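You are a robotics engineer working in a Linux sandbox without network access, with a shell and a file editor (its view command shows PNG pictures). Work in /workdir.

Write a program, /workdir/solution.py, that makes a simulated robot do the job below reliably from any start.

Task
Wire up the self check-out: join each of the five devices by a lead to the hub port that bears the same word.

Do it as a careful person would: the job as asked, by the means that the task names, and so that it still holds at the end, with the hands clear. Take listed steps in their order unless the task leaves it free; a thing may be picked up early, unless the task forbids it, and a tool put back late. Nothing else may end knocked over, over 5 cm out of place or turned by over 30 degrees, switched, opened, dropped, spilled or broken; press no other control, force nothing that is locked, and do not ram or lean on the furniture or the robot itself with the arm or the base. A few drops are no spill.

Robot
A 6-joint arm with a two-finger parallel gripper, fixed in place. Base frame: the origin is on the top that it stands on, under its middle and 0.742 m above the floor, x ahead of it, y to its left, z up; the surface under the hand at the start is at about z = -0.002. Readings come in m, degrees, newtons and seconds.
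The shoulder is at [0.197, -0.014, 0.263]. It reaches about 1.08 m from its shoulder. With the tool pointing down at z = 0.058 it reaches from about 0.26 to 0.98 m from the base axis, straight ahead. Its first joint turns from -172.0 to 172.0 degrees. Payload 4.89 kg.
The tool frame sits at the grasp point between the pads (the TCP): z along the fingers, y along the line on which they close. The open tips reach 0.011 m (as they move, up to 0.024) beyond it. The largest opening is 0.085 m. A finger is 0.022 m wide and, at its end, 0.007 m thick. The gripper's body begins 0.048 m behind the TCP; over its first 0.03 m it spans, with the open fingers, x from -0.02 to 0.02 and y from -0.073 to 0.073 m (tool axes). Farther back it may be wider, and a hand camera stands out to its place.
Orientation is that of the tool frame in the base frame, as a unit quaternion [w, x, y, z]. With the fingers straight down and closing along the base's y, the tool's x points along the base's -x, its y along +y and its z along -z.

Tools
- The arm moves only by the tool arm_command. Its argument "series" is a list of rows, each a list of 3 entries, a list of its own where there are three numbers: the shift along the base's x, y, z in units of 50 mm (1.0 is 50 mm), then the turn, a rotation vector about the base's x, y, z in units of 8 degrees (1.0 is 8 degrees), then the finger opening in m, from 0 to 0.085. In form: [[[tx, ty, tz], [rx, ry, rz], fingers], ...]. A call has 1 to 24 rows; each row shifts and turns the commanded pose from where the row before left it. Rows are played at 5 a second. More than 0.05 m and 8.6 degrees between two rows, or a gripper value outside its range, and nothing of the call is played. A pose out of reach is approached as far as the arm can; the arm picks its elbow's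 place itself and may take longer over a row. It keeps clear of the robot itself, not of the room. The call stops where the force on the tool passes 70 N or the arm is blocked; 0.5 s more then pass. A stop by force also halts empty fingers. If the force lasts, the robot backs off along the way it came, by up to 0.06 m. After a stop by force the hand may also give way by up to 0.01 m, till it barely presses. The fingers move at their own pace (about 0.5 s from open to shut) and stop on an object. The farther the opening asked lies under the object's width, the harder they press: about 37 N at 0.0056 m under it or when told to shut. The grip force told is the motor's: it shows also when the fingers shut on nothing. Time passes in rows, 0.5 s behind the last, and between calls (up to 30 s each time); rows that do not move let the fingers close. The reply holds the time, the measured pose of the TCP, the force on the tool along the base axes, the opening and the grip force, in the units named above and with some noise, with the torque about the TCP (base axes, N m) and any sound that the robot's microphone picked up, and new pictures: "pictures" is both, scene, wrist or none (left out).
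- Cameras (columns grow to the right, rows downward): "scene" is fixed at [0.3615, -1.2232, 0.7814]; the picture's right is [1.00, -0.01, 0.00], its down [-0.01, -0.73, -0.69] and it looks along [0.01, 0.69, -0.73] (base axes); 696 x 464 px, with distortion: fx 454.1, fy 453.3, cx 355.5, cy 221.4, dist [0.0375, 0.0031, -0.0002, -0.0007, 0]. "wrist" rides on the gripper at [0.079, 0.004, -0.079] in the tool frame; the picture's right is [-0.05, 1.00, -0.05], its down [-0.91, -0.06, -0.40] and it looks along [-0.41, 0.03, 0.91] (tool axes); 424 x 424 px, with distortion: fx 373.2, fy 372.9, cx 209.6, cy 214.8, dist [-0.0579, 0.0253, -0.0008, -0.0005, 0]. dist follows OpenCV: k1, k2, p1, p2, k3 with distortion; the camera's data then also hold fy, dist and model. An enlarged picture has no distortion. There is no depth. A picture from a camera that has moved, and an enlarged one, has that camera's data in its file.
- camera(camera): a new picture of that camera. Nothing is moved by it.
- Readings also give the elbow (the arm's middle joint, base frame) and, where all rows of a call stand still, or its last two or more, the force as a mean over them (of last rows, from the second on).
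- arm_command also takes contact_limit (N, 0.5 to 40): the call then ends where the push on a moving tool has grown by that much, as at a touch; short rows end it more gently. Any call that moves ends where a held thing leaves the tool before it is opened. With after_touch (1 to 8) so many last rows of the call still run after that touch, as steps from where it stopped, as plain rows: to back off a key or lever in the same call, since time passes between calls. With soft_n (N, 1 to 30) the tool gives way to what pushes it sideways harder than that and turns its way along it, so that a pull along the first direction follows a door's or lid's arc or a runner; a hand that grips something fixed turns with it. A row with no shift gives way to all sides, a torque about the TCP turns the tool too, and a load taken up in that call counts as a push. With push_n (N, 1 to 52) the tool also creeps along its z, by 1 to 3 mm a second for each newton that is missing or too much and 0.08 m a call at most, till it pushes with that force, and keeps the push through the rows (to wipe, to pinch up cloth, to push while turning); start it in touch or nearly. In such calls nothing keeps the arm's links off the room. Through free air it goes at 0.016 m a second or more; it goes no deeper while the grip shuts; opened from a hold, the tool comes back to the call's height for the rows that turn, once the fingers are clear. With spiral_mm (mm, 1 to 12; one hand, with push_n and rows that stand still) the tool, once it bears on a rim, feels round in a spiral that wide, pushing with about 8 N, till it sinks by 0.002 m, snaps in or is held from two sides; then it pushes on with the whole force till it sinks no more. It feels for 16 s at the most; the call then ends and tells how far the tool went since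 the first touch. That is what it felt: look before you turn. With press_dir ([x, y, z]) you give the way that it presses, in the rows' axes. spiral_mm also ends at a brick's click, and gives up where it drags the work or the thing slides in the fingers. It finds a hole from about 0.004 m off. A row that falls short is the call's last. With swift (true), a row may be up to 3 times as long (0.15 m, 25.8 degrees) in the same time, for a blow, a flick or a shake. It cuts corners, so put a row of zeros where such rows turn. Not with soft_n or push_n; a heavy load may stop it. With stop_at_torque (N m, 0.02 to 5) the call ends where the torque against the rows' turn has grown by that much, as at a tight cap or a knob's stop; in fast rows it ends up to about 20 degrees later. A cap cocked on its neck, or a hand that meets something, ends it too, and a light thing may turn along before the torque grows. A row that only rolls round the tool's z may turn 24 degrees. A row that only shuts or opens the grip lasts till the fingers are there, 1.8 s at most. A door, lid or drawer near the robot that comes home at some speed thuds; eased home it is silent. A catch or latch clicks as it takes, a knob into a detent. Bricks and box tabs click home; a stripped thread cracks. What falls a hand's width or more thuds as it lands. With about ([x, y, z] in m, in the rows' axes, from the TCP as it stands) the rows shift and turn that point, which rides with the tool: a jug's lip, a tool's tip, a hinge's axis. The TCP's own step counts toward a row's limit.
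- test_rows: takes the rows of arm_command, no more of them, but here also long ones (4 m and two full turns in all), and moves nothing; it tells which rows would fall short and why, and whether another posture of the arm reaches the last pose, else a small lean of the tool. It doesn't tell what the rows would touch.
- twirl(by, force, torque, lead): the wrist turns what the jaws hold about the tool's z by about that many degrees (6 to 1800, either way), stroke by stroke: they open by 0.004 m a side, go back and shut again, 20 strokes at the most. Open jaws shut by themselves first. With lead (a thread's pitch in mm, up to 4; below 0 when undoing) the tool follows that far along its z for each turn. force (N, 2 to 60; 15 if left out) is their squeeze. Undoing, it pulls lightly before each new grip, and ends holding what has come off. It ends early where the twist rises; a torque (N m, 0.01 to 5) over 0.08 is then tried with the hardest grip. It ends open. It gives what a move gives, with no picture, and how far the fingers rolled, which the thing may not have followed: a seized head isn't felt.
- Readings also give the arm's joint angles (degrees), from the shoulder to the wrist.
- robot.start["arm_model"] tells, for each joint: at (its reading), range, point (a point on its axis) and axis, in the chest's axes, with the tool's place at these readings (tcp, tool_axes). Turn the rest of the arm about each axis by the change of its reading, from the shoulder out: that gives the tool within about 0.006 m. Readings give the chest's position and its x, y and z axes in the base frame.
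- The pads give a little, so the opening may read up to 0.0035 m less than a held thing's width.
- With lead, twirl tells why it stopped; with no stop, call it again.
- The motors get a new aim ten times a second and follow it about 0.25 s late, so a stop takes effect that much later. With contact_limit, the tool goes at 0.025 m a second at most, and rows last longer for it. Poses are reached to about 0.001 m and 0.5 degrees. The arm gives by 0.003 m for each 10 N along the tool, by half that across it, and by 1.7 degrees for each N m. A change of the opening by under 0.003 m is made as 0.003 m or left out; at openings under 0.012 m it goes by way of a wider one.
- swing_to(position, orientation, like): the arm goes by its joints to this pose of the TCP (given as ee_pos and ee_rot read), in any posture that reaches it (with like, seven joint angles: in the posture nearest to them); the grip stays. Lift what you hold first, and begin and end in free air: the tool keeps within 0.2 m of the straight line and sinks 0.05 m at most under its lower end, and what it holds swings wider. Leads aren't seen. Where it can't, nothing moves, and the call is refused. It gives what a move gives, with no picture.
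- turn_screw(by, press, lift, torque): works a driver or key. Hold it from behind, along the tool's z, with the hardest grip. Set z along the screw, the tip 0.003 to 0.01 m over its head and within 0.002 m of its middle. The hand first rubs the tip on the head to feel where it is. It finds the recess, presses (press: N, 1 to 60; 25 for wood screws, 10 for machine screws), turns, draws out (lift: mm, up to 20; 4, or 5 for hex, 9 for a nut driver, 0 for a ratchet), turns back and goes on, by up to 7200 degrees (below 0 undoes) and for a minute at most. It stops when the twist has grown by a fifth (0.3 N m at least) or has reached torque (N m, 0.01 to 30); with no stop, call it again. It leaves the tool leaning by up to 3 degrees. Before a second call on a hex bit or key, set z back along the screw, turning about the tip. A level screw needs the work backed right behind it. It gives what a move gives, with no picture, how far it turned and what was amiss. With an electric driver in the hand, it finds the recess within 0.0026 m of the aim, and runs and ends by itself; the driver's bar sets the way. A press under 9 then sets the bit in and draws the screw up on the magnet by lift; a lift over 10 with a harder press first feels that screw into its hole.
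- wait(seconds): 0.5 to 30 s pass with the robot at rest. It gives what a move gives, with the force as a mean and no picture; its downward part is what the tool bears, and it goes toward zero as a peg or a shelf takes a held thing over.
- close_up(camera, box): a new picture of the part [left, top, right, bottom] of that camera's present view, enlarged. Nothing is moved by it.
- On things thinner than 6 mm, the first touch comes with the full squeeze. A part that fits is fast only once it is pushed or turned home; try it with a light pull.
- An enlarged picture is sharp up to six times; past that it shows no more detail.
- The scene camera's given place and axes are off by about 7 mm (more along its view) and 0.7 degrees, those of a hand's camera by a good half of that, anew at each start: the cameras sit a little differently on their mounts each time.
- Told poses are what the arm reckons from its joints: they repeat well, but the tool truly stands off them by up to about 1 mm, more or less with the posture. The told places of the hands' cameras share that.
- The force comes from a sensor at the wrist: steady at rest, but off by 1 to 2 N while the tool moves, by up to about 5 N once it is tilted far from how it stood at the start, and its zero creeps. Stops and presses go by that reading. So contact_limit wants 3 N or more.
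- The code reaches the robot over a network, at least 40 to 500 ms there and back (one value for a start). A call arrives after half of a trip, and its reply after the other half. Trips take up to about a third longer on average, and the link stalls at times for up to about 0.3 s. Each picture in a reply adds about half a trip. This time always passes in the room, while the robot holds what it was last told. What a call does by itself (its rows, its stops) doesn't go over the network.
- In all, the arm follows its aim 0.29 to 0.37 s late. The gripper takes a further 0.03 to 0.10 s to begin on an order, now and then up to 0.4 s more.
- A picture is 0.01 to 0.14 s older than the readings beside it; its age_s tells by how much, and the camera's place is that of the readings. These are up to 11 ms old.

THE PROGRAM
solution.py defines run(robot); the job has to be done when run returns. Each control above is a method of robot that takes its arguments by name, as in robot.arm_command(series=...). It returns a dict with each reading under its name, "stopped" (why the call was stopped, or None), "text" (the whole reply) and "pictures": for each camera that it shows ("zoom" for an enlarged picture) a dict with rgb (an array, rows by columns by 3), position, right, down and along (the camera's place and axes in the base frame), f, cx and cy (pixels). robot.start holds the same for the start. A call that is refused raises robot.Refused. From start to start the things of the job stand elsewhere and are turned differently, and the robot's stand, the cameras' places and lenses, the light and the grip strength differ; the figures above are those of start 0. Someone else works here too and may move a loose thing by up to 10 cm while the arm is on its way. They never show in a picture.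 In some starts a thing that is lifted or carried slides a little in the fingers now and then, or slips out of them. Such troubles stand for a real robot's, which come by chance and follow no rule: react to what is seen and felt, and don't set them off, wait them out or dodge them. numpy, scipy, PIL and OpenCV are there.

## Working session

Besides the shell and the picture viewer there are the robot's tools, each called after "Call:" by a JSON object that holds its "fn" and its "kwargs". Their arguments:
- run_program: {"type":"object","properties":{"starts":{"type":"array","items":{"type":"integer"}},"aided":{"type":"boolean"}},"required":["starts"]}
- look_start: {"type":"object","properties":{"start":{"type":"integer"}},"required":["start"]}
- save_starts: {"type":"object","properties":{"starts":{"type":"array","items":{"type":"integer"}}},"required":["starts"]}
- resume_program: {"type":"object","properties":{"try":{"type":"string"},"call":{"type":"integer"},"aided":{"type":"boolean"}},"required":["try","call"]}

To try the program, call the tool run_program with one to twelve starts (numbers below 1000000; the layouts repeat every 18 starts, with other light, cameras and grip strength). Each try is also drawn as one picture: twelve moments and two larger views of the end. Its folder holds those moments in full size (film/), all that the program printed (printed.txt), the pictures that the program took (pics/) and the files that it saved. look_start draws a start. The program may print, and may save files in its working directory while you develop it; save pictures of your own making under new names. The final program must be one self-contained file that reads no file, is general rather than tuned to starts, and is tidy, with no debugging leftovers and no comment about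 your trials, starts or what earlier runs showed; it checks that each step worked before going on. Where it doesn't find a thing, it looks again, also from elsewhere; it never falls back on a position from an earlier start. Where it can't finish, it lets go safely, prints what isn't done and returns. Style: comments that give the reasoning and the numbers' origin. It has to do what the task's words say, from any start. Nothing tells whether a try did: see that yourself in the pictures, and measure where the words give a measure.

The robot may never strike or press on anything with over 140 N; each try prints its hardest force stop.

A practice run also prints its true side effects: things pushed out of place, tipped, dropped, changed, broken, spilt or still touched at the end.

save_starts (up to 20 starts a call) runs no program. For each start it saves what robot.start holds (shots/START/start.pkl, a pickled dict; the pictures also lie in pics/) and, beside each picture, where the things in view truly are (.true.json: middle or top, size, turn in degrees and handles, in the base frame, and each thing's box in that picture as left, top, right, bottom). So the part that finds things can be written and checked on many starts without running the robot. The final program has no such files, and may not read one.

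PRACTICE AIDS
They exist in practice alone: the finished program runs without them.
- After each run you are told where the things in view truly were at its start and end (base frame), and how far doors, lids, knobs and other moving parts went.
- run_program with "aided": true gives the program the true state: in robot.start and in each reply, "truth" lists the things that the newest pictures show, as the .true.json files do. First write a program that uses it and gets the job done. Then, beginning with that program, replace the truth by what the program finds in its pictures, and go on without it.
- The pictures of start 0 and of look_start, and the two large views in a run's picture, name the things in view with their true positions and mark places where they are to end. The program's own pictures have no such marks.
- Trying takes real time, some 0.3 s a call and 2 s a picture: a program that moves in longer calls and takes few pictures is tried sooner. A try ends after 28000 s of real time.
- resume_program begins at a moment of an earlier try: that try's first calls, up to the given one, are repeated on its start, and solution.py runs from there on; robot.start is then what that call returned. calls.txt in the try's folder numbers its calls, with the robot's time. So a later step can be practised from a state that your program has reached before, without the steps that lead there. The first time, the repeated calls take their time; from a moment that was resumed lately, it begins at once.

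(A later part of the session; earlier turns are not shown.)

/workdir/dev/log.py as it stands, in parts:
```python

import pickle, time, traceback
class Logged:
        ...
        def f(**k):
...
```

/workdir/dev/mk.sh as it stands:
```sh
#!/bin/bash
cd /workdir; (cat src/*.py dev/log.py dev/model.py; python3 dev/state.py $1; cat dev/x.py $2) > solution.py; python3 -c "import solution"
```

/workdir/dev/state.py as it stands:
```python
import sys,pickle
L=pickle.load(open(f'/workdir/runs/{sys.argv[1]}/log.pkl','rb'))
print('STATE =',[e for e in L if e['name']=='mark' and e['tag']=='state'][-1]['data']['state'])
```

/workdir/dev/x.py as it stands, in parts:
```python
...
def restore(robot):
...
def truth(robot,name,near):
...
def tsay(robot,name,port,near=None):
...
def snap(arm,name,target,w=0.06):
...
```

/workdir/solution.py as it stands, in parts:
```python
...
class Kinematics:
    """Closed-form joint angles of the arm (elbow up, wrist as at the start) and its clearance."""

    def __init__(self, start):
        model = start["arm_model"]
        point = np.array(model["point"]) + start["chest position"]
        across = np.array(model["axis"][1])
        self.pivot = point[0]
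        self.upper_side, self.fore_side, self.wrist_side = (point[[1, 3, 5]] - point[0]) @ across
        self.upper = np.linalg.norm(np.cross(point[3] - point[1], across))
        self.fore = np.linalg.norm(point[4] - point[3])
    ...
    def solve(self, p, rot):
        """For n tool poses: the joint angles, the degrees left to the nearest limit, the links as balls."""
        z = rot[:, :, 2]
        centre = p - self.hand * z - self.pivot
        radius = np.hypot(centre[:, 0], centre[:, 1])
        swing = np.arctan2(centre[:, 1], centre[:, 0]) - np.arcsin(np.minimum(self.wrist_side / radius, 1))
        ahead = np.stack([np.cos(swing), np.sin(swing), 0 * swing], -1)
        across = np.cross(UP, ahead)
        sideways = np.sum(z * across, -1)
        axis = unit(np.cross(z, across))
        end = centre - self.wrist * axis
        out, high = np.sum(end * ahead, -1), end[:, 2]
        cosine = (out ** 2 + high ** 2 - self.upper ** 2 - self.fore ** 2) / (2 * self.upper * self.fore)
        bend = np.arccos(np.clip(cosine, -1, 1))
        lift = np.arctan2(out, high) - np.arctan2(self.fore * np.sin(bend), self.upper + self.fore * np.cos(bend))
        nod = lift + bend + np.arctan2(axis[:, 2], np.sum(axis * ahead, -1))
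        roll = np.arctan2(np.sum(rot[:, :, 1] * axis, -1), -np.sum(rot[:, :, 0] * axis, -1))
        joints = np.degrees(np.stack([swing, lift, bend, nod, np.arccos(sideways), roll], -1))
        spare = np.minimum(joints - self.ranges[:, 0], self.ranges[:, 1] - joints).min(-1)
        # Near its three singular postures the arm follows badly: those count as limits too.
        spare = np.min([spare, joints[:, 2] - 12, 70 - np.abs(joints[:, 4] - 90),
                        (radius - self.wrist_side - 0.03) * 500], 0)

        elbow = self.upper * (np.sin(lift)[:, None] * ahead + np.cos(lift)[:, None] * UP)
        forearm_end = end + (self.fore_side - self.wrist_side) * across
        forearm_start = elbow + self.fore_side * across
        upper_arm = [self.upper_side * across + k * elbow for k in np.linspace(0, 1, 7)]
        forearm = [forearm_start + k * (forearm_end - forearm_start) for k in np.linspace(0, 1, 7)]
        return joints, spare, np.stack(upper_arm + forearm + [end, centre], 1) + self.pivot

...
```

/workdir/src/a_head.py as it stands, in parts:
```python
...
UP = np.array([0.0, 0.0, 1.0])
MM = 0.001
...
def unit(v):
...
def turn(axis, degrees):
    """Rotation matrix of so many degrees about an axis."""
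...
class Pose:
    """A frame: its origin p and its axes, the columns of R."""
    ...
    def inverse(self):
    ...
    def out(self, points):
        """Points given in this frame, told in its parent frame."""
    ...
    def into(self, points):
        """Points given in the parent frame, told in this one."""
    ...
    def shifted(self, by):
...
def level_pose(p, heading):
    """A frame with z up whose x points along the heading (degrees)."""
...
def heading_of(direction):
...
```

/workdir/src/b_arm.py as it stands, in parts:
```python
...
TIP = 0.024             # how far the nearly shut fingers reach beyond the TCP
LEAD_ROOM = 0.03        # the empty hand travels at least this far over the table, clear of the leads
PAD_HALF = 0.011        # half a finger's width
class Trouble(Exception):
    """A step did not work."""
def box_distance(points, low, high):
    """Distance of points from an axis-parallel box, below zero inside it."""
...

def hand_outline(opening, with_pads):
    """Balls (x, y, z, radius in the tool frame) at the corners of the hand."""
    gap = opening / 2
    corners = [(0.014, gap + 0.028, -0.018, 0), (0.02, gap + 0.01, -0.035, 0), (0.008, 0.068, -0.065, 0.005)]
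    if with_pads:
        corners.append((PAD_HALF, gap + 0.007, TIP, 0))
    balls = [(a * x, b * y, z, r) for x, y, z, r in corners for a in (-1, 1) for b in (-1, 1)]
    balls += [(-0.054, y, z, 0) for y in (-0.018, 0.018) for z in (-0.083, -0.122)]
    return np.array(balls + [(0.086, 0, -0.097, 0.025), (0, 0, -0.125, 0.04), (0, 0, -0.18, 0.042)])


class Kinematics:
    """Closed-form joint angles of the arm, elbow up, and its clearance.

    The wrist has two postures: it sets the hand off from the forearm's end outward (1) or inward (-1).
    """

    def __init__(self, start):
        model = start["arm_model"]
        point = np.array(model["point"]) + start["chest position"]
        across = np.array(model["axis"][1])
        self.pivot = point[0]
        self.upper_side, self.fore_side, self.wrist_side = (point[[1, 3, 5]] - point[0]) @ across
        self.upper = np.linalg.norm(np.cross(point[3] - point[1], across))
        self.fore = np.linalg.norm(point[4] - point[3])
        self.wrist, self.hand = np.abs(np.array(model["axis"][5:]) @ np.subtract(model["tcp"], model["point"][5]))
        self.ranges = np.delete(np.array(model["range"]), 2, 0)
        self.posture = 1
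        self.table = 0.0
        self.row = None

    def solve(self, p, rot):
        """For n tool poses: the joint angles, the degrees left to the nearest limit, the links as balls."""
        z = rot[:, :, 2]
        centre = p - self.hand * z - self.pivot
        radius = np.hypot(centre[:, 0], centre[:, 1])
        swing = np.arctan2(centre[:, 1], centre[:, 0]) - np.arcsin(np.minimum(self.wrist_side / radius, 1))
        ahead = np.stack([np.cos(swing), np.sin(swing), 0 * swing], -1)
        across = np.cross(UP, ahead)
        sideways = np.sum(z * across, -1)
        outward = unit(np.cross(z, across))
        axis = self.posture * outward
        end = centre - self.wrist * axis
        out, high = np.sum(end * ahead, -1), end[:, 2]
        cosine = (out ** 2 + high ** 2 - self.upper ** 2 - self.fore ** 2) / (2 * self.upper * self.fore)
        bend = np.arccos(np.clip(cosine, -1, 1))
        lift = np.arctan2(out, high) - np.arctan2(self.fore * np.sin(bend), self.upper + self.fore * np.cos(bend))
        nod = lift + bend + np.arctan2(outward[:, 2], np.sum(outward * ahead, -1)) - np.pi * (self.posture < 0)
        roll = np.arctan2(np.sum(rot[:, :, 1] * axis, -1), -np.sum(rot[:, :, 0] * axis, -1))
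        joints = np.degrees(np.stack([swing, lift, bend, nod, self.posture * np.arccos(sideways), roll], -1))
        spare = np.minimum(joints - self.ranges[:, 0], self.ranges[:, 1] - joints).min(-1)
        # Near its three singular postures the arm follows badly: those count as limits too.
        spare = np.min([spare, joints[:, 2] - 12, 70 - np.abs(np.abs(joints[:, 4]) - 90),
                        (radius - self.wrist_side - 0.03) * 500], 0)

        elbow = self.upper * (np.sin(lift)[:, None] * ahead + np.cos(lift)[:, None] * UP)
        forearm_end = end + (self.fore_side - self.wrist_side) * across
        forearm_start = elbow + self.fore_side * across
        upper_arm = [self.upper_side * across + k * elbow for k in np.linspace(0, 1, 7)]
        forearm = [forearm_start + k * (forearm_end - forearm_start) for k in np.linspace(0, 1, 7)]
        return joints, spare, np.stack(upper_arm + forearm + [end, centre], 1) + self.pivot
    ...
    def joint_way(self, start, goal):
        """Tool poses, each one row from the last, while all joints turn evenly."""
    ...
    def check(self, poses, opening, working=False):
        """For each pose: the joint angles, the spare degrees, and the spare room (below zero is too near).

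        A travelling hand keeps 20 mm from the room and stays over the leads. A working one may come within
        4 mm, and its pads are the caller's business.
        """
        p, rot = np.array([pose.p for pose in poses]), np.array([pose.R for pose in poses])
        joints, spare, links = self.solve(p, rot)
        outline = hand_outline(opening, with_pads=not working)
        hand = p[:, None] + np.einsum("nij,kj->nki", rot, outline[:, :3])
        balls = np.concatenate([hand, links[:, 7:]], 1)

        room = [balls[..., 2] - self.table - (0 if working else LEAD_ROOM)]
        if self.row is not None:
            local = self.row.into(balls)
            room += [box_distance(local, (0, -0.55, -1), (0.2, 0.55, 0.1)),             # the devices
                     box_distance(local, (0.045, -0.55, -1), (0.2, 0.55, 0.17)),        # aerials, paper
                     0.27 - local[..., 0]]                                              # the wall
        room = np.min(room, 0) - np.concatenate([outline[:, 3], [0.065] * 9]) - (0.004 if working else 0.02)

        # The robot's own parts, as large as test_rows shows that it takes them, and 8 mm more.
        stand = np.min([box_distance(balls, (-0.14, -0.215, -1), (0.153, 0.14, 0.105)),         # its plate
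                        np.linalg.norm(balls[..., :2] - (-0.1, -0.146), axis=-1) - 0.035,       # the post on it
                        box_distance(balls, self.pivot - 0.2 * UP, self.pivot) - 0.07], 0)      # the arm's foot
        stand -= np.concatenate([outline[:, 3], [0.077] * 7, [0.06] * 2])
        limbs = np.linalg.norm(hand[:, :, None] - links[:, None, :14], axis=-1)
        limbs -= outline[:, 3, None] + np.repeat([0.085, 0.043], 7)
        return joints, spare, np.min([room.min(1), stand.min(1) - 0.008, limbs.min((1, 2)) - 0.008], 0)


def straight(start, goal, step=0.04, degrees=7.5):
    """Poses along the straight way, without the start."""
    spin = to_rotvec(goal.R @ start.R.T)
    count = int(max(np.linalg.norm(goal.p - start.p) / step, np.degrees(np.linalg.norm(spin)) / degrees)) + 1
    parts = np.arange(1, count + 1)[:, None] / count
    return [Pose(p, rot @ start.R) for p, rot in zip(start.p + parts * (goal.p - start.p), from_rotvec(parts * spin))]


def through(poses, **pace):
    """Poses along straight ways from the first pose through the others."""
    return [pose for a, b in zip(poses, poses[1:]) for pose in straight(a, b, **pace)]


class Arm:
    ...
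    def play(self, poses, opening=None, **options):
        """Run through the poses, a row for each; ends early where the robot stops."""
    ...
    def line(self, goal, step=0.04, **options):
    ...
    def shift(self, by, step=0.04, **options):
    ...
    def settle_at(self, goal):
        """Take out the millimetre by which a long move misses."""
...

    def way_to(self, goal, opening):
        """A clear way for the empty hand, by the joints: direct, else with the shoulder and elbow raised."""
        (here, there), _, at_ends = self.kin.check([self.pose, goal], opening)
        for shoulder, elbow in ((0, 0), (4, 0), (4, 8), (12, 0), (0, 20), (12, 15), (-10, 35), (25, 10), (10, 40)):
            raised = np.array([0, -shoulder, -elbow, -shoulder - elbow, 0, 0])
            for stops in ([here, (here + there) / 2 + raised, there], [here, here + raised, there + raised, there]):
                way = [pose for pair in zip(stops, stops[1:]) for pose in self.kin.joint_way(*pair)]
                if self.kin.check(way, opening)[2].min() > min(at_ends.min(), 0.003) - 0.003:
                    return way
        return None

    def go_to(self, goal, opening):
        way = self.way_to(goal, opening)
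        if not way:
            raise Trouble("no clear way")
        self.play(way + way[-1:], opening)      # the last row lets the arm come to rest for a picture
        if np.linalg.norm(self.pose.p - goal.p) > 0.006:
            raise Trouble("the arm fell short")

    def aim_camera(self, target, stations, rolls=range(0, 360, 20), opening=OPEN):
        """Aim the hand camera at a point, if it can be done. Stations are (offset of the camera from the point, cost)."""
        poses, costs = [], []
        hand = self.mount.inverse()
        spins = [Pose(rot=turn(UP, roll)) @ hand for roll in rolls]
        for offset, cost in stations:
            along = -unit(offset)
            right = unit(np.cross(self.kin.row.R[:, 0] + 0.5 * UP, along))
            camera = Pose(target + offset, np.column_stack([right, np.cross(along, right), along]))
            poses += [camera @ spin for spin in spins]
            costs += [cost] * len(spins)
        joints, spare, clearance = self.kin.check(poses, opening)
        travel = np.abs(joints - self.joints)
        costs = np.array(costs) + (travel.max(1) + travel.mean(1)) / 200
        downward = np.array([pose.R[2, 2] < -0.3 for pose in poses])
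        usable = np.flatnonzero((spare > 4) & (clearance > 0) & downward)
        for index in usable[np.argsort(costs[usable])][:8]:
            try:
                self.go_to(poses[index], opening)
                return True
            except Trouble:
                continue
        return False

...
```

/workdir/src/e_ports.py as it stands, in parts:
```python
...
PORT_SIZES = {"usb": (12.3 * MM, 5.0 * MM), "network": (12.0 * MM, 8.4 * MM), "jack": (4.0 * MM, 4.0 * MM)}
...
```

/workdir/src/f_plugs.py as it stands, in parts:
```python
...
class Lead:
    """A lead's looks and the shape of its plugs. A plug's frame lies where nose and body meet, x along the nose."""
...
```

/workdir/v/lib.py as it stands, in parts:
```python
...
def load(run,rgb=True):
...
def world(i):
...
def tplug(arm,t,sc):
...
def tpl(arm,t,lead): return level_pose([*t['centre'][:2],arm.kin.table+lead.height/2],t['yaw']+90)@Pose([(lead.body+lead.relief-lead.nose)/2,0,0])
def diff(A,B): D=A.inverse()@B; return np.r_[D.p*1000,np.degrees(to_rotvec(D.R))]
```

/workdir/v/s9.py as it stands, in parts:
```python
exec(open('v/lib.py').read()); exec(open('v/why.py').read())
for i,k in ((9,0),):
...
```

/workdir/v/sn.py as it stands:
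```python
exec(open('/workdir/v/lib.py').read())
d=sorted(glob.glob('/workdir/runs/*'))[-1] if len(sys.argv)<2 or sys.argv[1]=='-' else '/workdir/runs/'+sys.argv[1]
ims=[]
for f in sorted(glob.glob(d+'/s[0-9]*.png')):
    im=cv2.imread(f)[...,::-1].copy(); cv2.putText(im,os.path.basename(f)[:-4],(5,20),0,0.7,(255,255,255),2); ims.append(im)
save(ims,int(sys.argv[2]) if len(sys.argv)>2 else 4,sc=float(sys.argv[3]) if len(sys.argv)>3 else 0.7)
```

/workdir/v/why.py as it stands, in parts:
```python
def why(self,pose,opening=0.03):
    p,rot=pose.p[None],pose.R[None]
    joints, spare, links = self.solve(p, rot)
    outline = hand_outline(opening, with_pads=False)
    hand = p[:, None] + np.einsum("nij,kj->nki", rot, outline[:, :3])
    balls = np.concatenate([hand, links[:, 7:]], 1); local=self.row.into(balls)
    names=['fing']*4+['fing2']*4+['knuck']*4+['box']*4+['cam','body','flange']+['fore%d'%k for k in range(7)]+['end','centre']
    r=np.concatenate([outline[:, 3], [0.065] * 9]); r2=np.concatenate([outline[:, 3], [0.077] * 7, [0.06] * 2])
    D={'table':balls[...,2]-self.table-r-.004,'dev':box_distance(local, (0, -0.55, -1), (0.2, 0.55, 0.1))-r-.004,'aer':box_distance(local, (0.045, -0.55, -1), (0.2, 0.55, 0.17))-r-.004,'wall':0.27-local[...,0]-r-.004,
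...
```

View /workdir/v/a.png

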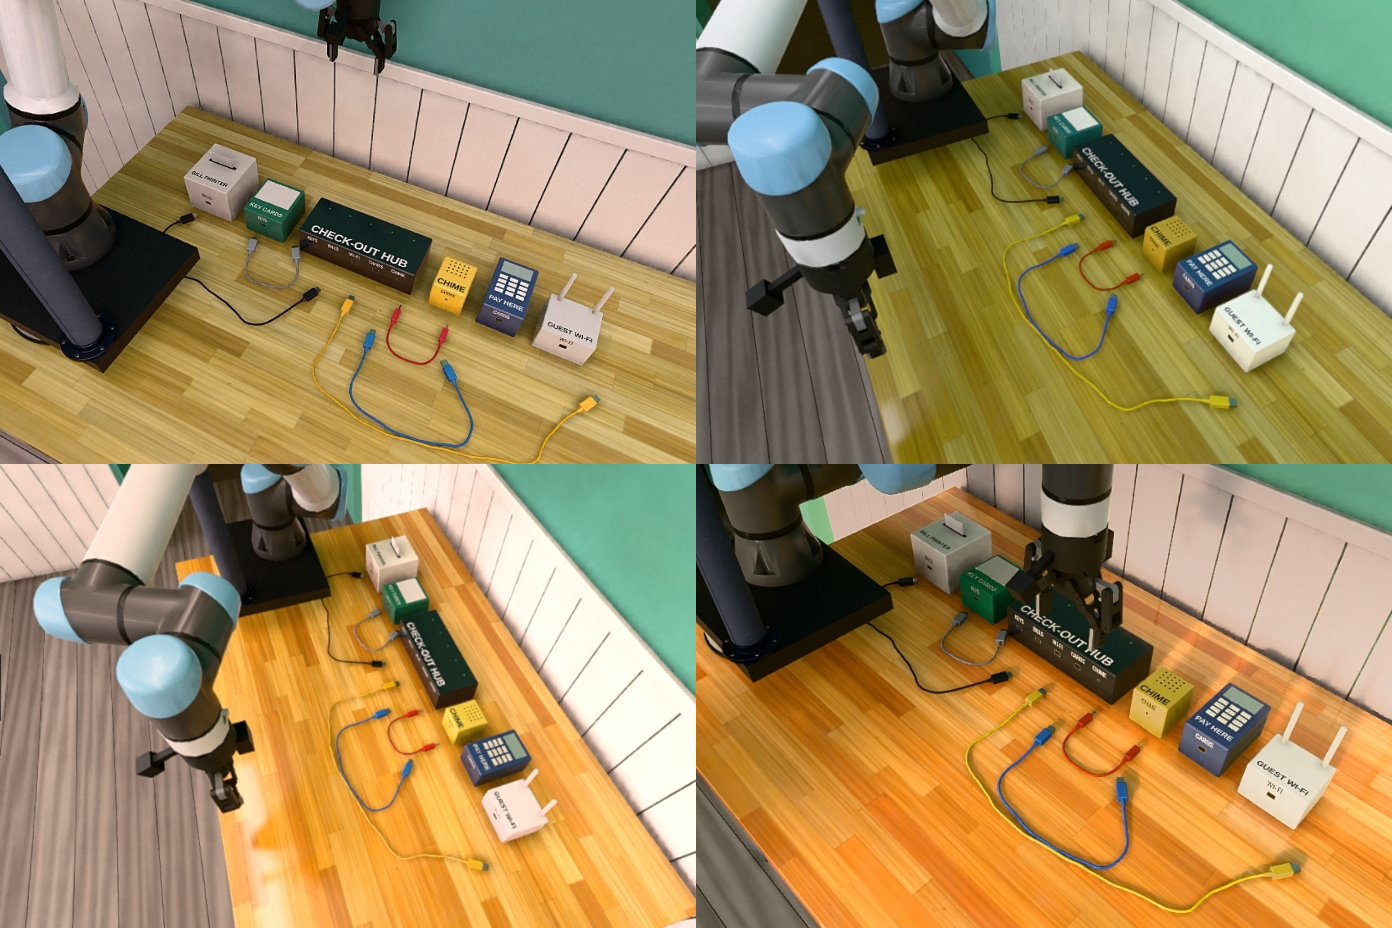

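```bash
cd /workdir; export OMP_NUM_THREADS=1; python3 - <<'E'
s=open('src/b_arm.py').read()
s=s.replace('''    """Closed-form joint angles of the arm, elbow up, and its clearance.

    The wrist has two postures: it sets the hand off from the forearm's end outward (1) or inward (-1).
    """
''','''    """Closed-form joint angles of the arm (elbow up, wrist as at the start) and its clearance."""
''')
s=s.replace('''        self.posture = 1
''','')
s=s.replace('''        outward = unit(np.cross(z, across))
        axis = self.posture * outward
''','''        axis = unit(np.cross(z, across))
''')
s=s.replace('''np.arctan2(outward[:, 2], np.sum(outward * ahead, -1)) - np.pi * (self.posture < 0)''','''np.arctan2(axis[:, 2], np.sum(axis * ahead, -1))''')
s=s.replace('''self.posture * np.arccos''','''np.arccos''')
s=s.replace('''np.abs(np.abs(joints[:, 4]) - 90)''','''np.abs(joints[:, 4] - 90)''')
assert 'posture ' not in s.replace('postures','')
open('src/b_arm.py','w').write(s)
E
cat > src/g_grasp.py <<'E'


# ---------------------------------------------------------------- choosing a grip

DOWN = np.diag([-1.0, 1.0, -1.0])       # the tool in a plug's frame: fingers down its sides, the camera behind it
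HOVER = 0.052                           # over a grip, from where the hand may travel


def side_grip(lead, lean, back=0, roll=0, flip=0):
    """The tool's frame in that of a lying plug. The hand leans back and rolls aside by so many degrees.

    The pads end 1 mm over the plug's underside and 4.5 mm behind its shoulder, which has to meet the housing,
    or so many mm farther back.
    """
    rot = turn((0, 1, 0), -lean) @ DOWN @ turn(UP, flip)
    tip = [-(4.5 + back) * MM - PAD_HALF * abs(rot[0, 0]), 0, -lead.height / 2 + 1 * MM + PAD_HALF * abs(rot[2, 0])]
    rot = turn((1, 0, 0), roll) @ rot
    return Pose(tip + (lead.width / 2 + 0.009) * abs(rot[2, 1]) * UP - TIP * rot[:, 2], rot)


def corner_grip(lean, back, roll):
    """The same for a plug that stands out of a port, taken across two opposite edges."""
    rot = turn((1, 0, 0), roll) @ turn((0, 1, 0), -lean) @ DOWN
    return Pose([-(18 + back) * MM, 0, 0] - 0.013 * rot[:, 2], rot)


def finger_points(opening):
    """Points all over the two fingers, in the tool frame. They are 7 mm thick at the tip, then 13 mm and more."""
    section = [(0, 24), (3.5, 24), (7, 24), (7, 21), (10, 18), (13, 18), (13, 12), (13, 5), (15, -3), (20, -10),
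               (28, -18), (0, 18), (0, 12), (0, 5), (0, -3), (0, -10)]
    return np.array([(x, side * (opening / 2 + y * MM), z * MM)
                     for x in np.linspace(-PAD_HALF, PAD_HALF, 7) for side in (-1, 1) for y, z in section])


def distance_from_plug(points, lead, plug):
    local = plug.into(points)
    nose = np.array(PORT_SIZES[lead.kind]) / 2
    return np.min([box_distance(local, lead.middle - lead.half, lead.middle + lead.half),
                   box_distance(local, (0, *-nose), (lead.nose, *nose)),
                   box_distance(local, (-lead.body - lead.relief, 0, 0), (-lead.body, 0, 0)) - lead.radii.mean()])


def workable(kin, poses, opening=0.03):
    """Can the arm work through these poses, without its wrist flipping round between two of them?"""
    joints, spare, room = kin.check(poses, opening, working=True)
    return spare.min() > 2 and room.min() > 0 and np.abs(np.diff(joints, axis=0)).max(initial=0) < 60


def fits_port(kin, lead, port, grip):
    """Can the arm bring a plug in this grip into the port with this frame, with 2 mm to spare on each side?"""
    return workable(kin, [port @ Pose([x, y, 0]) @ grip for x in (-lead.nose - 0.012, 0) for y in (-2 * MM, 2 * MM)])
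E
cat > v/s11.py <<'E'
exec(open('v/lib.py').read())
PORT={'grey':(1,2),'black':(0,3),'yellow':(4,9),'blue':(5,8),'red':(6,7)}
HUB={0:3,9:4,1:2,8:5,7:6}
for i in range(18):
    L,arm,ports,sc,T=world(i); row=arm.kin.row; kin=arm.kin
    PL=[(Lead(t['name'].split()[0],sc),t) for t in T]; PL=[(l,tpl(arm,t,l)) for l,t in PL]
    for n in LEADS:
        mine=sorted([x for x in PL if x[0].name==n],key=lambda x:-row.into(x[1].p)[1])
        for (lead,P),k in zip(mine,PORT[n]):
            port=ports[k][1]
            def ok(G):
                H=P@G; pts=H.out(finger_points(lead.width+0.003))
                return min([distance_from_plug(pts,l,Q) for l,Q in PL if Q is not P]+[-row.into(pts)[:,0].max()-0.002])>0 and workable(kin,[H,H.shifted(HOVER*UP)],lead.width+0.004)
            D=sorted(itertools.product(range(0,50,5),(0,4,8)),key=lambda a:abs(a[0]-25)/25+a[1]/8)
            fit=[a for a in D if fits_port(kin,lead,port,side_grip(lead,*a))]; fx=''
            if not fit: fit=[a for a in D if fits_port(kin,lead,ports[HUB[k]][1],side_grip(lead,*a))]; fx='FIX'
            d=[a for a in fit if ok(side_grip(lead,*a))]
            if d and d[0]==(25,0) and not fx: continue
            if d: print(i,n,k,fx,'direct',d[:3]); continue
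            A=sorted(itertools.product(range(-45,50,5),(-6,0,4,8,13),(0,-8,8,-15,15),(0,180)),key=lambda a:abs(a[0])/40+abs(a[1])/12+abs(a[2])/8+a[3]/180)
            r=list(itertools.islice((a for a in A if ok(side_grip(lead,*a))),3))
            print(i,n,k,fx,'RELOC',r,(port.into(P.p)[:2]*1000).round(),round(heading_of(port.R.T@P.R[:,0])))
E
time python3 v/s11.py
```

```text
0 black 0  direct [(10, 0), (10, 4), (5, 4)]
0 yellow 9 FIX RELOC [(40, 0, -8, 0), (45, 0, -8, 0), (40, 4, -8, 0)] [-110.  -58.] -20
1 black 0  direct [(10, 0), (10, 4), (5, 4)]
1 yellow 4  direct [(10, 0), (10, 4), (5, 4)]
1 yellow 9  RELOC [(0, 0, -8, 0), (-5, 0, -8, 0), (5, 0, -8, 0)] [-106.  -22.] 21
2 blue 8  direct [(20, 0), (15, 0), (10, 0)]
2 black 0  direct [(40, 0), (45, 0), (35, 4)]
2 yellow 9  RELOC [(-5, 0, 0, 0), (-10, 0, 0, 0), (-15, 0, 0, 0)] [-117.   88.] 35
3 yellow 9 FIX RELOC [(-5, 0, 0, 0), (-10, 0, 0, 0), (-15, 0, 0, 0)] [-114.   32.] 21
4 blue 8  RELOC [] [-17.  20.] 64
4 black 0 FIX direct [(25, 0), (20, 0), (30, 0)]
4 yellow 9  RELOC [(-15, 0, -8, 0), (-20, 0, -8, 0), (-10, -6, -8, 0)] [-197.   10.] -38
5 blue 8  RELOC [(0, 0, 0, 0), (-5, 0, 0, 0), (-10, 0, 0, 0)] [-113.  -50.] 11
5 black 0  RELOC [(0, 0, 15, 0), (5, 0, 15, 0), (10, 0, 15, 0)] [-17.   7.] -31
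5 yellow 4  RELOC [(10, 0, -8, 0), (15, 0, -8, 0), (5, 4, -8, 0)] [-89. -34.] -6
5 yellow 9  RELOC [(-10, 0, 0, 0), (-15, 0, 0, 0), (-20, 0, 0, 0)] [-144.  -18.] 30
6 yellow 9 FIX direct [(20, 0), (15, 0), (10, 0)]
7 blue 5  RELOC [(-15, 0, 0, 0), (-5, -6, 0, 0), (-10, -6, 0, 0)] [-70.  20.] 32
7 black 0  RELOC [(10, 0, 15, 0), (15, 0, 15, 0), (20, 0, 15, 0)] [-58.  45.] -7
7 yellow 9  RELOC [(0, 0, 0, 0), (-5, 0, 0, 0), (5, 0, 0, 0)] [-128.  -16.] -28
8 black 0  RELOC [(0, 0, 0, 0), (-5, 0, 0, 0), (-10, 0, 0, 0)] [-115.   16.] 0
8 yellow 4  RELOC [(-20, 0, 0, 0), (-25, 0, 0, 0), (-5, -6, 0, 0)] [-94. -81.] -8
8 yellow 9 FIX RELOC [(30, 0, -15, 0), (35, 0, -15, 0), (25, 4, -15, 0)] [-14. -24.] -13
9 grey 1  direct [(20, 0), (15, 0), (10, 0)]
9 grey 2  direct [(30, 8), (35, 8), (40, 8)]
9 black 0 FIX RELOC [] [-26.  29.] -35
10 black 3  RELOC [] [-9. 42.] 66
10 yellow 9  direct [(15, 0), (10, 0), (15, 4)]
11 grey 1  direct [(15, 0), (10, 0), (15, 4)]
11 black 0  RELOC [(-5, 0, 0, 0), (-10, 0, 0, 0), (-15, 0, 0, 0)] [-135.  -92.] -53
11 black 3  RELOC [(-5, 0, 0, 0), (-10, 0, 0, 0), (-15, 0, 0, 0)] [-85.  25.] 0
11 yellow 9  direct [(35, 0), (40, 0), (45, 0)]
12 grey 1  direct [(10, 0), (10, 4), (5, 4)]
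12 blue 8  RELOC [(35, -6, 0, 0), (0, -6, -8, 0), (40, -6, 0, 0)] [-53.  64.] 29
12 black 0 FIX RELOC [(-35, 0, 0, 0), (-40, 0, 0, 0), (-35, 4, 0, 0)] [-174.  -19.] 4
12 yellow 9  direct [(30, 0), (35, 0), (40, 0)]
13 red 6  RELOC [] [-28. -36.] -77
13 yellow 9 FIX RELOC [(0, 0, -8, 0), (5, 0, -8, 0), (10, 0, -8, 0)] [-49. -17.] -11
14 black 0 FIX RELOC [(-30, 0, 0, 0), (-35, 0, 0, 0), (-30, 4, 0, 0)] [-153.  -59.] 18
14 yellow 9 FIX direct [(25, 0), (20, 0), (30, 0)]
15 grey 2  direct [(20, 0), (15, 0), (10, 0)]
15 black 0 FIX RELOC [(-25, 0, 0, 0), (-30, 0, 0, 0), (-35, 0, 0, 0)] [-133.   -8.] -18
15 black 3  RELOC [] [-41. -18.] -14
15 yellow 9 FIX direct [(25, 0), (20, 0), (30, 0)]
16 yellow 9  direct [(15, 0), (10, 0), (15, 4)]
17 blue 8  direct [(20, 0), (15, 0), (10, 0)]
17 black 0  direct [(40, 0), (45, 0), (40, 4)]
17 yellow 9  RELOC [(-10, 0, 0, 0), (-15, 0, 0, 0), (-20, 0, 0, 0)] [-104.   15.] 18
real	0m13.516s
user	0m13.411s
sys	0m0.068s
```

```bash
cd /workdir; cat > dev/e9.py <<'E'
def go(robot):
    arm,ports=restore(robot); row=arm.kin.row; sc=np.linalg.norm(ports[2].p-ports[6].p)/0.192
    for name,k,lean,roll,by,tw in (('black',3,10,0,(-0.07,-0.03),-60),('red',6,0,0,(-0.0,0.04),0),('blue',5,-30,0,(-0.04,-0.03),30),('black',0,0,30,(0,-0.08),30),('yellow',4,30,0,(0.0,0.04),0),('grey',1,20,20,(-0.04,0.0),30)):
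        lead=Lead(name,sc); port=ports[k]
        t=truth(robot,name,port.p); P=tplug(arm,t,lead.kind); tsay(robot,name,port)
        top=P.out(lead.middle+[0,0,lead.height/2])
        R=row.R@turn((1,0,0),roll)@turn((0,1,0),-lean)@DOWN
        C=np.array([(x,y,0.0243) for x in (-0.011,0.011) for y in (-0.007,0.007)])@R.T
        low=C[C[:,2]<C[:,2].min()+1e-4].mean(0)
        H=Pose(top-low,R)
        arm.go_to(H.shifted(0.05*UP),0); arm.line(H.shifted(0.003*UP)); arm.settle_at(H.shifted(0.003*UP))
        o=arm.line(H.shifted(-0.004*UP),0.002,contact_limit=4); print(name,'touch',(arm.pose.p-H.p)*1000,arm.force,o['stopped'])
        o=arm.play([arm.pose]*2,push_n=6,press_dir=[0,0,-1]); print(name,'press',(arm.pose.p-H.p)*1000,arm.force,o['stopped'])
        snap(arm,name+'0',top,0.08)
        A=Pose(top); B=level_pose(top+row.R@[*by,0],tw); G=A.inverse()@arm.pose
        o=arm.play([q@G for q in straight(A,B,0.008,4)],push_n=6,press_dir=[0,0,-1]); print(name,'slid',(arm.pose.p-(B@G).p)*1000,arm.force,o['stopped'],by,tw)
        snap(arm,name+'1',B.p,0.08)
        arm.shift(0.05*UP); tsay(robot,name,port,B.p)
E
dev/mk.sh 010_start10 dev/e9.py
```

```text
(no output)
```

Call:
{"fn": "resume_program", "kwargs": {"try": "010_start10", "call": 107, "aided": true}}

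```text
start 10: the program ran to its end; ended at 148 s after 4 calls; force stops 1, the hardest at 70 N; side effects: none; picture: runs/014_start10/film.png
truly, at the start (base frame, m): grey lead middle [0.769, -0.269, -0.007]; grey plug middle [0.744, -0.356, -0.004], turned -171.0 degrees; grey plug middle [0.807, -0.313, -0.004], turned 168.0 degrees; black lead middle [0.701, -0.298, -0.006]; black plug middle [0.622, -0.43, -0.004], turned -114.0 degrees; black plug middle [0.917, -0.307, -0.004], turned -145.0 degrees; yellow lead middle [0.386, -0.234, -0.007]; yellow plug middle [0.59, -0.369, -0.003], turned 159.0 degrees; yellow plug middle [0.086, -0.329, -0.003], turned 133.0 degrees; blue lead middle [0.403, -0.268, -0.007]; blue plug middle [0.482, -0.342, -0.003], turned 127.0 degrees; blue plug middle [0.272, -0.378, -0.003], turned 174.0 degrees; red lead middle [0.398, -0.291, -0.007]; red plug middle [0.447, -0.335, -0.004], turned -176.0 degrees; red plug middle [0.367, -0.368, -0.004], turned -180.0 degrees
truly, at the end (base frame, m): grey lead middle [0.769, -0.269, -0.007]; grey plug middle [0.744, -0.356, -0.004], turned -171.0 degrees; grey plug middle [0.807, -0.313, -0.004], turned 168.0 degrees; black lead middle [0.701, -0.298, -0.006]; black plug middle [0.622, -0.43, -0.004], turned -114.0 degrees; black plug middle [0.917, -0.307, -0.004], turned -145.0 degrees; yellow lead middle [0.386, -0.234, -0.007]; yellow plug middle [0.59, -0.369, -0.003], turned 159.0 degrees; yellow plug middle [0.086, -0.329, -0.003], turned 133.0 degrees; blue lead middle [0.403, -0.268, -0.007]; blue plug middle [0.482, -0.342, -0.003], turned 127.0 degrees; blue plug middle [0.272, -0.378, -0.003], turned 174.0 degrees; red lead middle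 [0.398, -0.291, -0.007]; red plug middle [0.447, -0.335, -0.004], turned -176.0 degrees; red plug middle [0.367, -0.368, -0.004], turned -180.0 degrees
  truth [-14.6  28.6 -33.7] 66 90 [-0.01, 0.001] [0.017, 0.01, 0.047]
Traceback (most recent call last):
  File "solution.py", line 988, in run
    try: go(robot)
         ~~^^^^^^^
  File "solution.py", line 1033, in go
    arm.go_to(H.shifted(0.05*UP),0); arm.line(H.shifted(0.003*UP)); arm.settle_at(H.shifted(0.003*UP))
    ~~~~~~~~~^^^^^^^^^^^^^^^^^^^^^^
  File "solution.py", line 342, in go_to
    raise Trouble("the arm fell short")
<run_path>.Trouble: the arm fell short
```

```bash
cd /workdir; python3 - <<'E'
exec(open('v/lib.py').read())
L=load('014_start10'); _,arm,ports,sc,T=world(10); row=arm.kin.row
for e in L:
    if 'out' in e and 'ee_pos' in e['out']: print(e['name'],row.into(e['out']['ee_pos']),e['out']['stopped'],len(e.get('args',{}).get('series',[])))
print(L[-1]['out']['text'])
E
```

```text
start [-0.064 -0.312  0.118] None 0
arm_command [-0.064 -0.312  0.118] None 1
arm_command [-0.064 -0.312  0.118] None 1
arm_command [-0.009  0.076  0.094] stopped in row 24: the force on the tool passed its limit at 70 N (the readings are from after the stop); the commanded pose is now the measured one 24
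clock: 147.3
ee_pos: [0.6224, -0.4361, 0.0841]
ee_rot: [0.058, 0.702, 0.707, -0.062]
ft_force: [0.0, -0.9, 1.9]
torque: [0.07, 0.01, 0.03]
grip_width: 0.0
grip_force: 0.0
joint angles: [-46.3, 42.5, 0.0, 90.1, 139.5, 96.9, 43.0]
elbow: [0.2639, -0.203, 0.5761]
joints allow a turn about the tool's z of: [130.0, -210.0]
chest position: [0.0001, -0.0001, 0.2632]
chest axes: [[1.0, 0.0, 0.0], [0.0, 1.0, 0.0], [0.0, 0.0, 1.0]]
stops so far: 1, the hardest at 70 N
stopped in row 24: the force on the tool passed its limit at 70 N (the readings are from after the stop); the commanded pose is now the measured one
```

View /workdir/runs/014_start10/film.png

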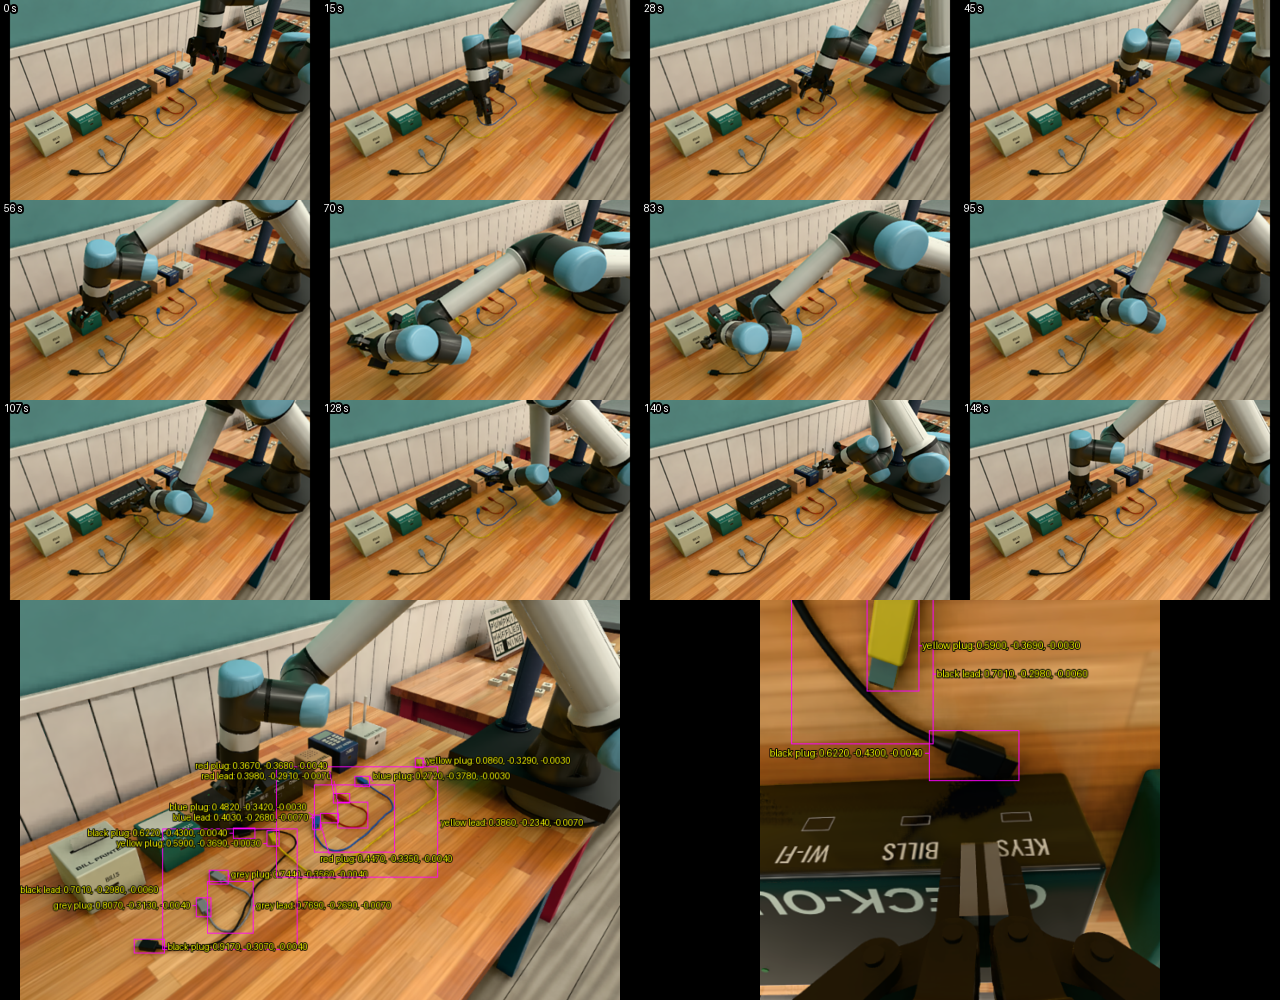

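```bash
cd /workdir; python3 - <<'E'
s=open('src/b_arm.py').read()
s=s.replace('''def hand_outline(opening, with_pads):
    """Balls (x, y, z, radius in the tool frame) at the corners of the hand."""
    gap = opening / 2
    corners = [(0.014, gap + 0.028, -0.018, 0), (0.02, gap + 0.01, -0.035, 0), (0.008, 0.068, -0.065, 0.005)]
    if with_pads:
        corners.append((PAD_HALF, gap + 0.007, TIP, 0))
''','''def hand_outline(opening):
    """Balls (x, y, z, radius in the tool frame) at the corners of the hand. The pads may come 4 mm nearer than the rest."""
    gap = opening / 2
    corners = [(PAD_HALF, gap + 0.007, TIP, -0.004), (0.014, gap + 0.028, -0.018, 0), (0.02, gap + 0.01, -0.035, 0),
               (0.008, 0.068, -0.065, 0.005)]
''')
s=s.replace('''        A travelling hand keeps 20 mm from the room and stays over the leads. A working one may come within
        4 mm, and its pads are the caller's business.
''','''        A travelling hand keeps 20 mm from the room and stays over the leads. A working one may come within 4 mm.
''')
s=s.replace("hand_outline(opening, with_pads=not working)","hand_outline(opening)")
s=s.replace('''limbs.min((1, 2)) - 0.008], 0)
''','''limbs.min((1, 2)) - 0.008], 0)

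    def workable(self, poses, opening=0.024):
        """Can the arm work through these poses, without its wrist flipping round between two of them?"""
        joints, spare, room = self.check(poses, opening, working=True)
        return spare.min() > 2 and room.min() > 0 and np.abs(np.diff(joints, axis=0)).max(initial=0) < 60

    def clear_of(self, pose, opening):
        """The nearest pose to a working one from which the hand may travel."""
        shifts = sorted(itertools.product((0, -0.02, -0.04), (0, -0.03, 0.03), (0, 0.02, 0.04, 0.07, 0.1, 0.14)),
                        key=np.linalg.norm)
        poses = [pose.shifted(self.row.R @ by) for by in shifts]
        _, spare, room = self.check(poses, opening)
        return poses[np.argmax(np.minimum(room, 0) + np.minimum(spare - 2, 0))]
''')
a=s.index('    def way_to'); b=s.index('    def aim_camera')
s=s[:a]+'''    def way_to(self, goal, opening):
        """A clear way for the empty hand, by the joints: direct, else with the shoulder and elbow raised."""
        (here, there), _, at_ends = self.kin.check([self.pose, goal], opening)
        for shoulder, elbow in ((0, 0), (4, 0), (4, 8), (12, 0), (0, 20), (12, 15), (-10, 35), (25, 10), (10, 40)):
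            raised = np.array([0, -shoulder, -elbow, -shoulder - elbow, 0, 0])
            for stops in ([here, (here + there) / 2 + raised, there], [here, here + raised, there + raised, there]):
                way = [pose for pair in zip(stops, stops[1:]) for pose in self.kin.joint_way(*pair)]
                if self.kin.check(way, opening)[2].min() > np.clip(at_ends.min(), -0.004, 0.003) - 0.003:
                    return way
        raise Trouble("no clear way")

    def go_to(self, goal, opening):
        """Travel with the empty hand. Out of tight places and into them it goes straight and slowly."""
        wider = max(opening, self.opening)
        start, end = self.kin.clear_of(self.pose, wider), self.kin.clear_of(goal, opening)
        if np.any(start.p != self.pose.p):
            self.line(start, 0.02)
        way = self.way_to(end, opening) + [end]         # the row that stands still lets the arm come to rest
        if np.any(end.p != goal.p):
            way += straight(end, goal, 0.015) + [goal]
        self.play(way, opening)
        if np.linalg.norm(self.pose.p - goal.p) > 0.006:
            raise Trouble("the arm fell short")

'''+s[b:]
s=s.replace("LEAD_ROOM = 0.03 ","LEAD_ROOM = 0.04 ")
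open('src/b_arm.py','w').write(s)
s=open('src/g_grasp.py').read()
a=s.index('def workable'); b=s.index('def fits_port')
s=s[:a]+s[b:].replace('workable(kin, ','kin.workable(')
open('src/g_grasp.py','w').write(s)
s=open('v/why.py').read().replace("hand_outline(opening, with_pads=False)","hand_outline(opening)").replace("['fing']*4","['pad']*4+['fing']*4").replace('opening=0.03','opening=0.024')
open('v/why.py','w').write(s)
E
sed -i 's/(.black.,3,10,0,/("black",3,25,0,/' dev/e9.py; python3 - <<'E'
s=open('/workdir/dev/e9.py').read()
s=s.replace("        arm.go_to(H","        print(arm.kin.check([H,H.shifted(0.05*UP)],0,True))\n        if not arm.kin.workable([H,H.shifted(0.05*UP)],0): continue\n        arm.go_to(H").replace('("black",3,25,0,','("black",3,0,0,').replace("        H=Pose(top-low,R)\n","        H=Pose(top-low,R)\n        if k==3: H=H.shifted(-0.0096*row.R[:,0])\n")
open('/workdir/dev/e9.py','w').write(s)
E
dev/mk.sh 010_start10 dev/e9.py
```

```text
(no output)
```

Call:
{"fn": "resume_program", "kwargs": {"try": "010_start10", "call": 107, "aided": true}}

```text
start 10: the program ran to its end; ended at 239 s after 70 calls; force stops 0; side effects: none; picture: runs/015_start10/film.png
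truly, at the start (base frame, m): grey lead middle [0.769, -0.269, -0.007]; grey plug middle [0.744, -0.356, -0.004], turned -171.0 degrees; grey plug middle [0.807, -0.313, -0.004], turned 168.0 degrees; black lead middle [0.701, -0.298, -0.006]; black plug middle [0.622, -0.43, -0.004], turned -114.0 degrees; black plug middle [0.917, -0.307, -0.004], turned -145.0 degrees; yellow lead middle [0.386, -0.234, -0.007]; yellow plug middle [0.59, -0.369, -0.003], turned 159.0 degrees; yellow plug middle [0.086, -0.329, -0.003], turned 133.0 degrees; blue lead middle [0.403, -0.268, -0.007]; blue plug middle [0.482, -0.342, -0.003], turned 127.0 degrees; blue plug middle [0.272, -0.378, -0.003], turned 174.0 degrees; red lead middle [0.398, -0.291, -0.007]; red plug middle [0.447, -0.335, -0.004], turned -176.0 degrees; red plug middle [0.367, -0.368, -0.004], turned -180.0 degrees
truly, at the end (base frame, m): grey lead middle [0.763, -0.26, -0.007]; grey plug middle [0.745, -0.333, -0.004], turned -154.0 degrees; grey plug middle [0.814, -0.315, -0.004], turned 179.0 degrees; black lead middle [0.693, -0.288, -0.007]; black plug middle [0.901, -0.306, -0.004], turned -146.0 degrees; yellow lead middle [0.387, -0.234, -0.007]; yellow plug middle [0.609, -0.372, -0.003], turned 170.0 degrees; yellow plug middle [0.086, -0.329, -0.003], turned 133.0 degrees; blue lead middle [0.403, -0.266, -0.007]; blue plug middle [0.49, -0.344, -0.003], turned 138.0 degrees; blue plug middle [0.272, -0.378, -0.003], turned 174.0 degrees; red lead middle [0.4, -0.292, -0.007]; red plug middle [0.453, -0.336, -0.004], turned -172.0 degrees; red plug middle [0.367, -0.368, -0.004], turned -180.0 degrees
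1 -0.3  6.6] None (-0.0, 0.04) 0
  truth [-109.8    0.4  -33.6] 8 90 [-0.01, 0.002] [0.011, 0.011, 0.051]
  truth [-98.4  -6.4 -32.7] -43 90 [-0.01, 0.003] [0.015, 0.012, 0.05]
(array([[-59.3,  41.5,  98. , 113.1,  75.4,  26.9],
       [-59.3,  36.6,  97.3, 107.3,  75.4,  26.9]]), array([55.4, 55.4]), array([0., 0.]))
blue touch [-0.3  0.9 -0.2] [1.  0.8 0.7] stopped in row 4: the force on the tool changed by as much as was asked; the commanded pose now lies on the row's line, as far along as the tool got
blue press [-0.3  0.8 -0.3] [-0.8  3.1  8.4] None
blue slid [-0.4 -0.4 -8.4] [ 0.9  1.3 -0.3] None (-0.04, -0.03) 30
  truth [-101.5   -9.4  -32.7] -42 90 [-0.01, 0.003] [0.015, 0.012, 0.05]
  truth [-136.3   16.1  -33.5] 35 90 [-0.01, 0.001] [0.017, 0.01, 0.047]
(array([[-32.6,  65.7,  63.5, 155. ,  74.2,  60.7],
       [-32.6,  61.1,  64.4, 151.4,  74.2,  60.7]]), array([46.3, 50.9]), array([0. , 0.1]))
black touch [-1.  -0.2 -1.7] [ 0.7 -0.7  0.1] stopped in row 4: the force on the tool changed by as much as was asked; the commanded pose now lies on the row's line, as far along as the tool got
black press [-1.1 -0.2 -1.8] [-1.7  0.5  6.6] None
black slid [  2.6  -0.2 -10.1] [5.8 0.4 6.1] None (0, -0.08) 30
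  truth [-137.3    2.1  -33.5] 29 90 [-0.01, 0.001] [0.017, 0.01, 0.047]
  truth [-76.2  43.8 -32.5] -21 88 [-0.01, 0.004] [0.015, 0.012, 0.05]
(array([[-38.1,  45.9, 108.7, 174.3, 113.1,  47.6],
       [-38.1,  39.6, 109.3, 168.7, 113.1,  47.6]]), array([46.9, 46.9]), array([0. , 0.1]))
yellow touch [-0.2  0.2 -0.3] [ 0.2 -2.3  2. ] stopped in row 4: the force on the tool changed by as much as was asked; the commanded pose now lies on the row's line, as far along as the tool got
yellow press [-0.3  0.1 -0.4] [-0.6 -2.   6. ] None
yellow slid [-0.6 -0.3 -1.3] [ 0.  -1.9  0.8] None (0.0, 0.04) 0
  truth [-73.1  62.8 -32.5] -10 88 [-0.01, 0.004] [0.015, 0.012, 0.05]
  truth [-89.9 -18.2 -33.2] 11 90 [-0.01, 0.001] [0.017, 0.01, 0.047]
(array([[-36.2,  52.9,  92.9, 173.4,  94.8,  55.9],
       [-36.2,  47.5,  93.6, 168.7,  94.8,  55.9]]), array([59.1, 64.5]), array([0. , 0.1]))
grey touch [ 0.7 -0.2 -1.3] [ 0.8 -1.9  0. ] stopped in row 4: the force on the tool changed by as much as was asked; the commanded pose now lies on the row's line, as far along as the tool got
grey press [ 0.7 -0.2 -1.5] [-1.8 -0.3  8.9] None
grey slid [-0.4 -2.1  0.1] [ 0.7 -5.1  6.7] None (-0.04, 0.0) 30
  truth [-110.9  -16.1  -33.2] 26 90 [-0.01, 0.001] [0.017, 0.01, 0.047]
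```

```bash
cd /workdir; head -14 runs/015_start10/printed.txt | cut -c1-150; python3 v/sn.py - 6 0.5
```

```text
  truth [-14.6  28.6 -33.7] 66 90 [-0.01, 0.001] [0.017, 0.01, 0.047]
(array([[-47.8,  48. ,  87.7, 135.8,  90. ,  41.9],
       [-47.8,  43.4,  87.2, 130.6,  90. ,  41.9]]), array([64. , 68.6]), array([-0.,  0.]))
  truth [-110.9   -5.6  -33.6] 4 90 [-0.01, 0.002] [0.011, 0.011, 0.051]
(array([[-56. ,  32.2, 122.7, 154.9,  90. ,  33.7],
       [-56. ,  25.2, 122.1, 147.3,  90. ,  33.7]]), array([41.3, 41.9]), array([0. , 0.1]))
red touch [ 0.3 -0.1 -0.3] [ 0.7 -0.5  0.8] stopped in row 4: the force on the tool changed by as much as was asked; the commanded pose now lies on th
red press [ 0.3 -0.1 -0.4] [-0.9  1.7  8.2] None
red slid [ 0.  -0.5  0.9] [-4.1 -0.3  6.6] None (-0.0, 0.04) 0
  truth [-109.8    0.4  -33.6] 8 90 [-0.01, 0.002] [0.011, 0.011, 0.051]
  truth [-98.4  -6.4 -32.7] -43 90 [-0.01, 0.003] [0.015, 0.012, 0.05]
(array([[-59.3,  41.5,  98. , 113.1,  75.4,  26.9],
       [-59.3,  36.6,  97.3, 107.3,  75.4,  26.9]]), array([55.4, 55.4]), array([0., 0.]))
blue touch [-0.3  0.9 -0.2] [1.  0.8 0.7] stopped in row 4: the force on the tool changed by as much as was asked; the commanded pose now lies on the 
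```

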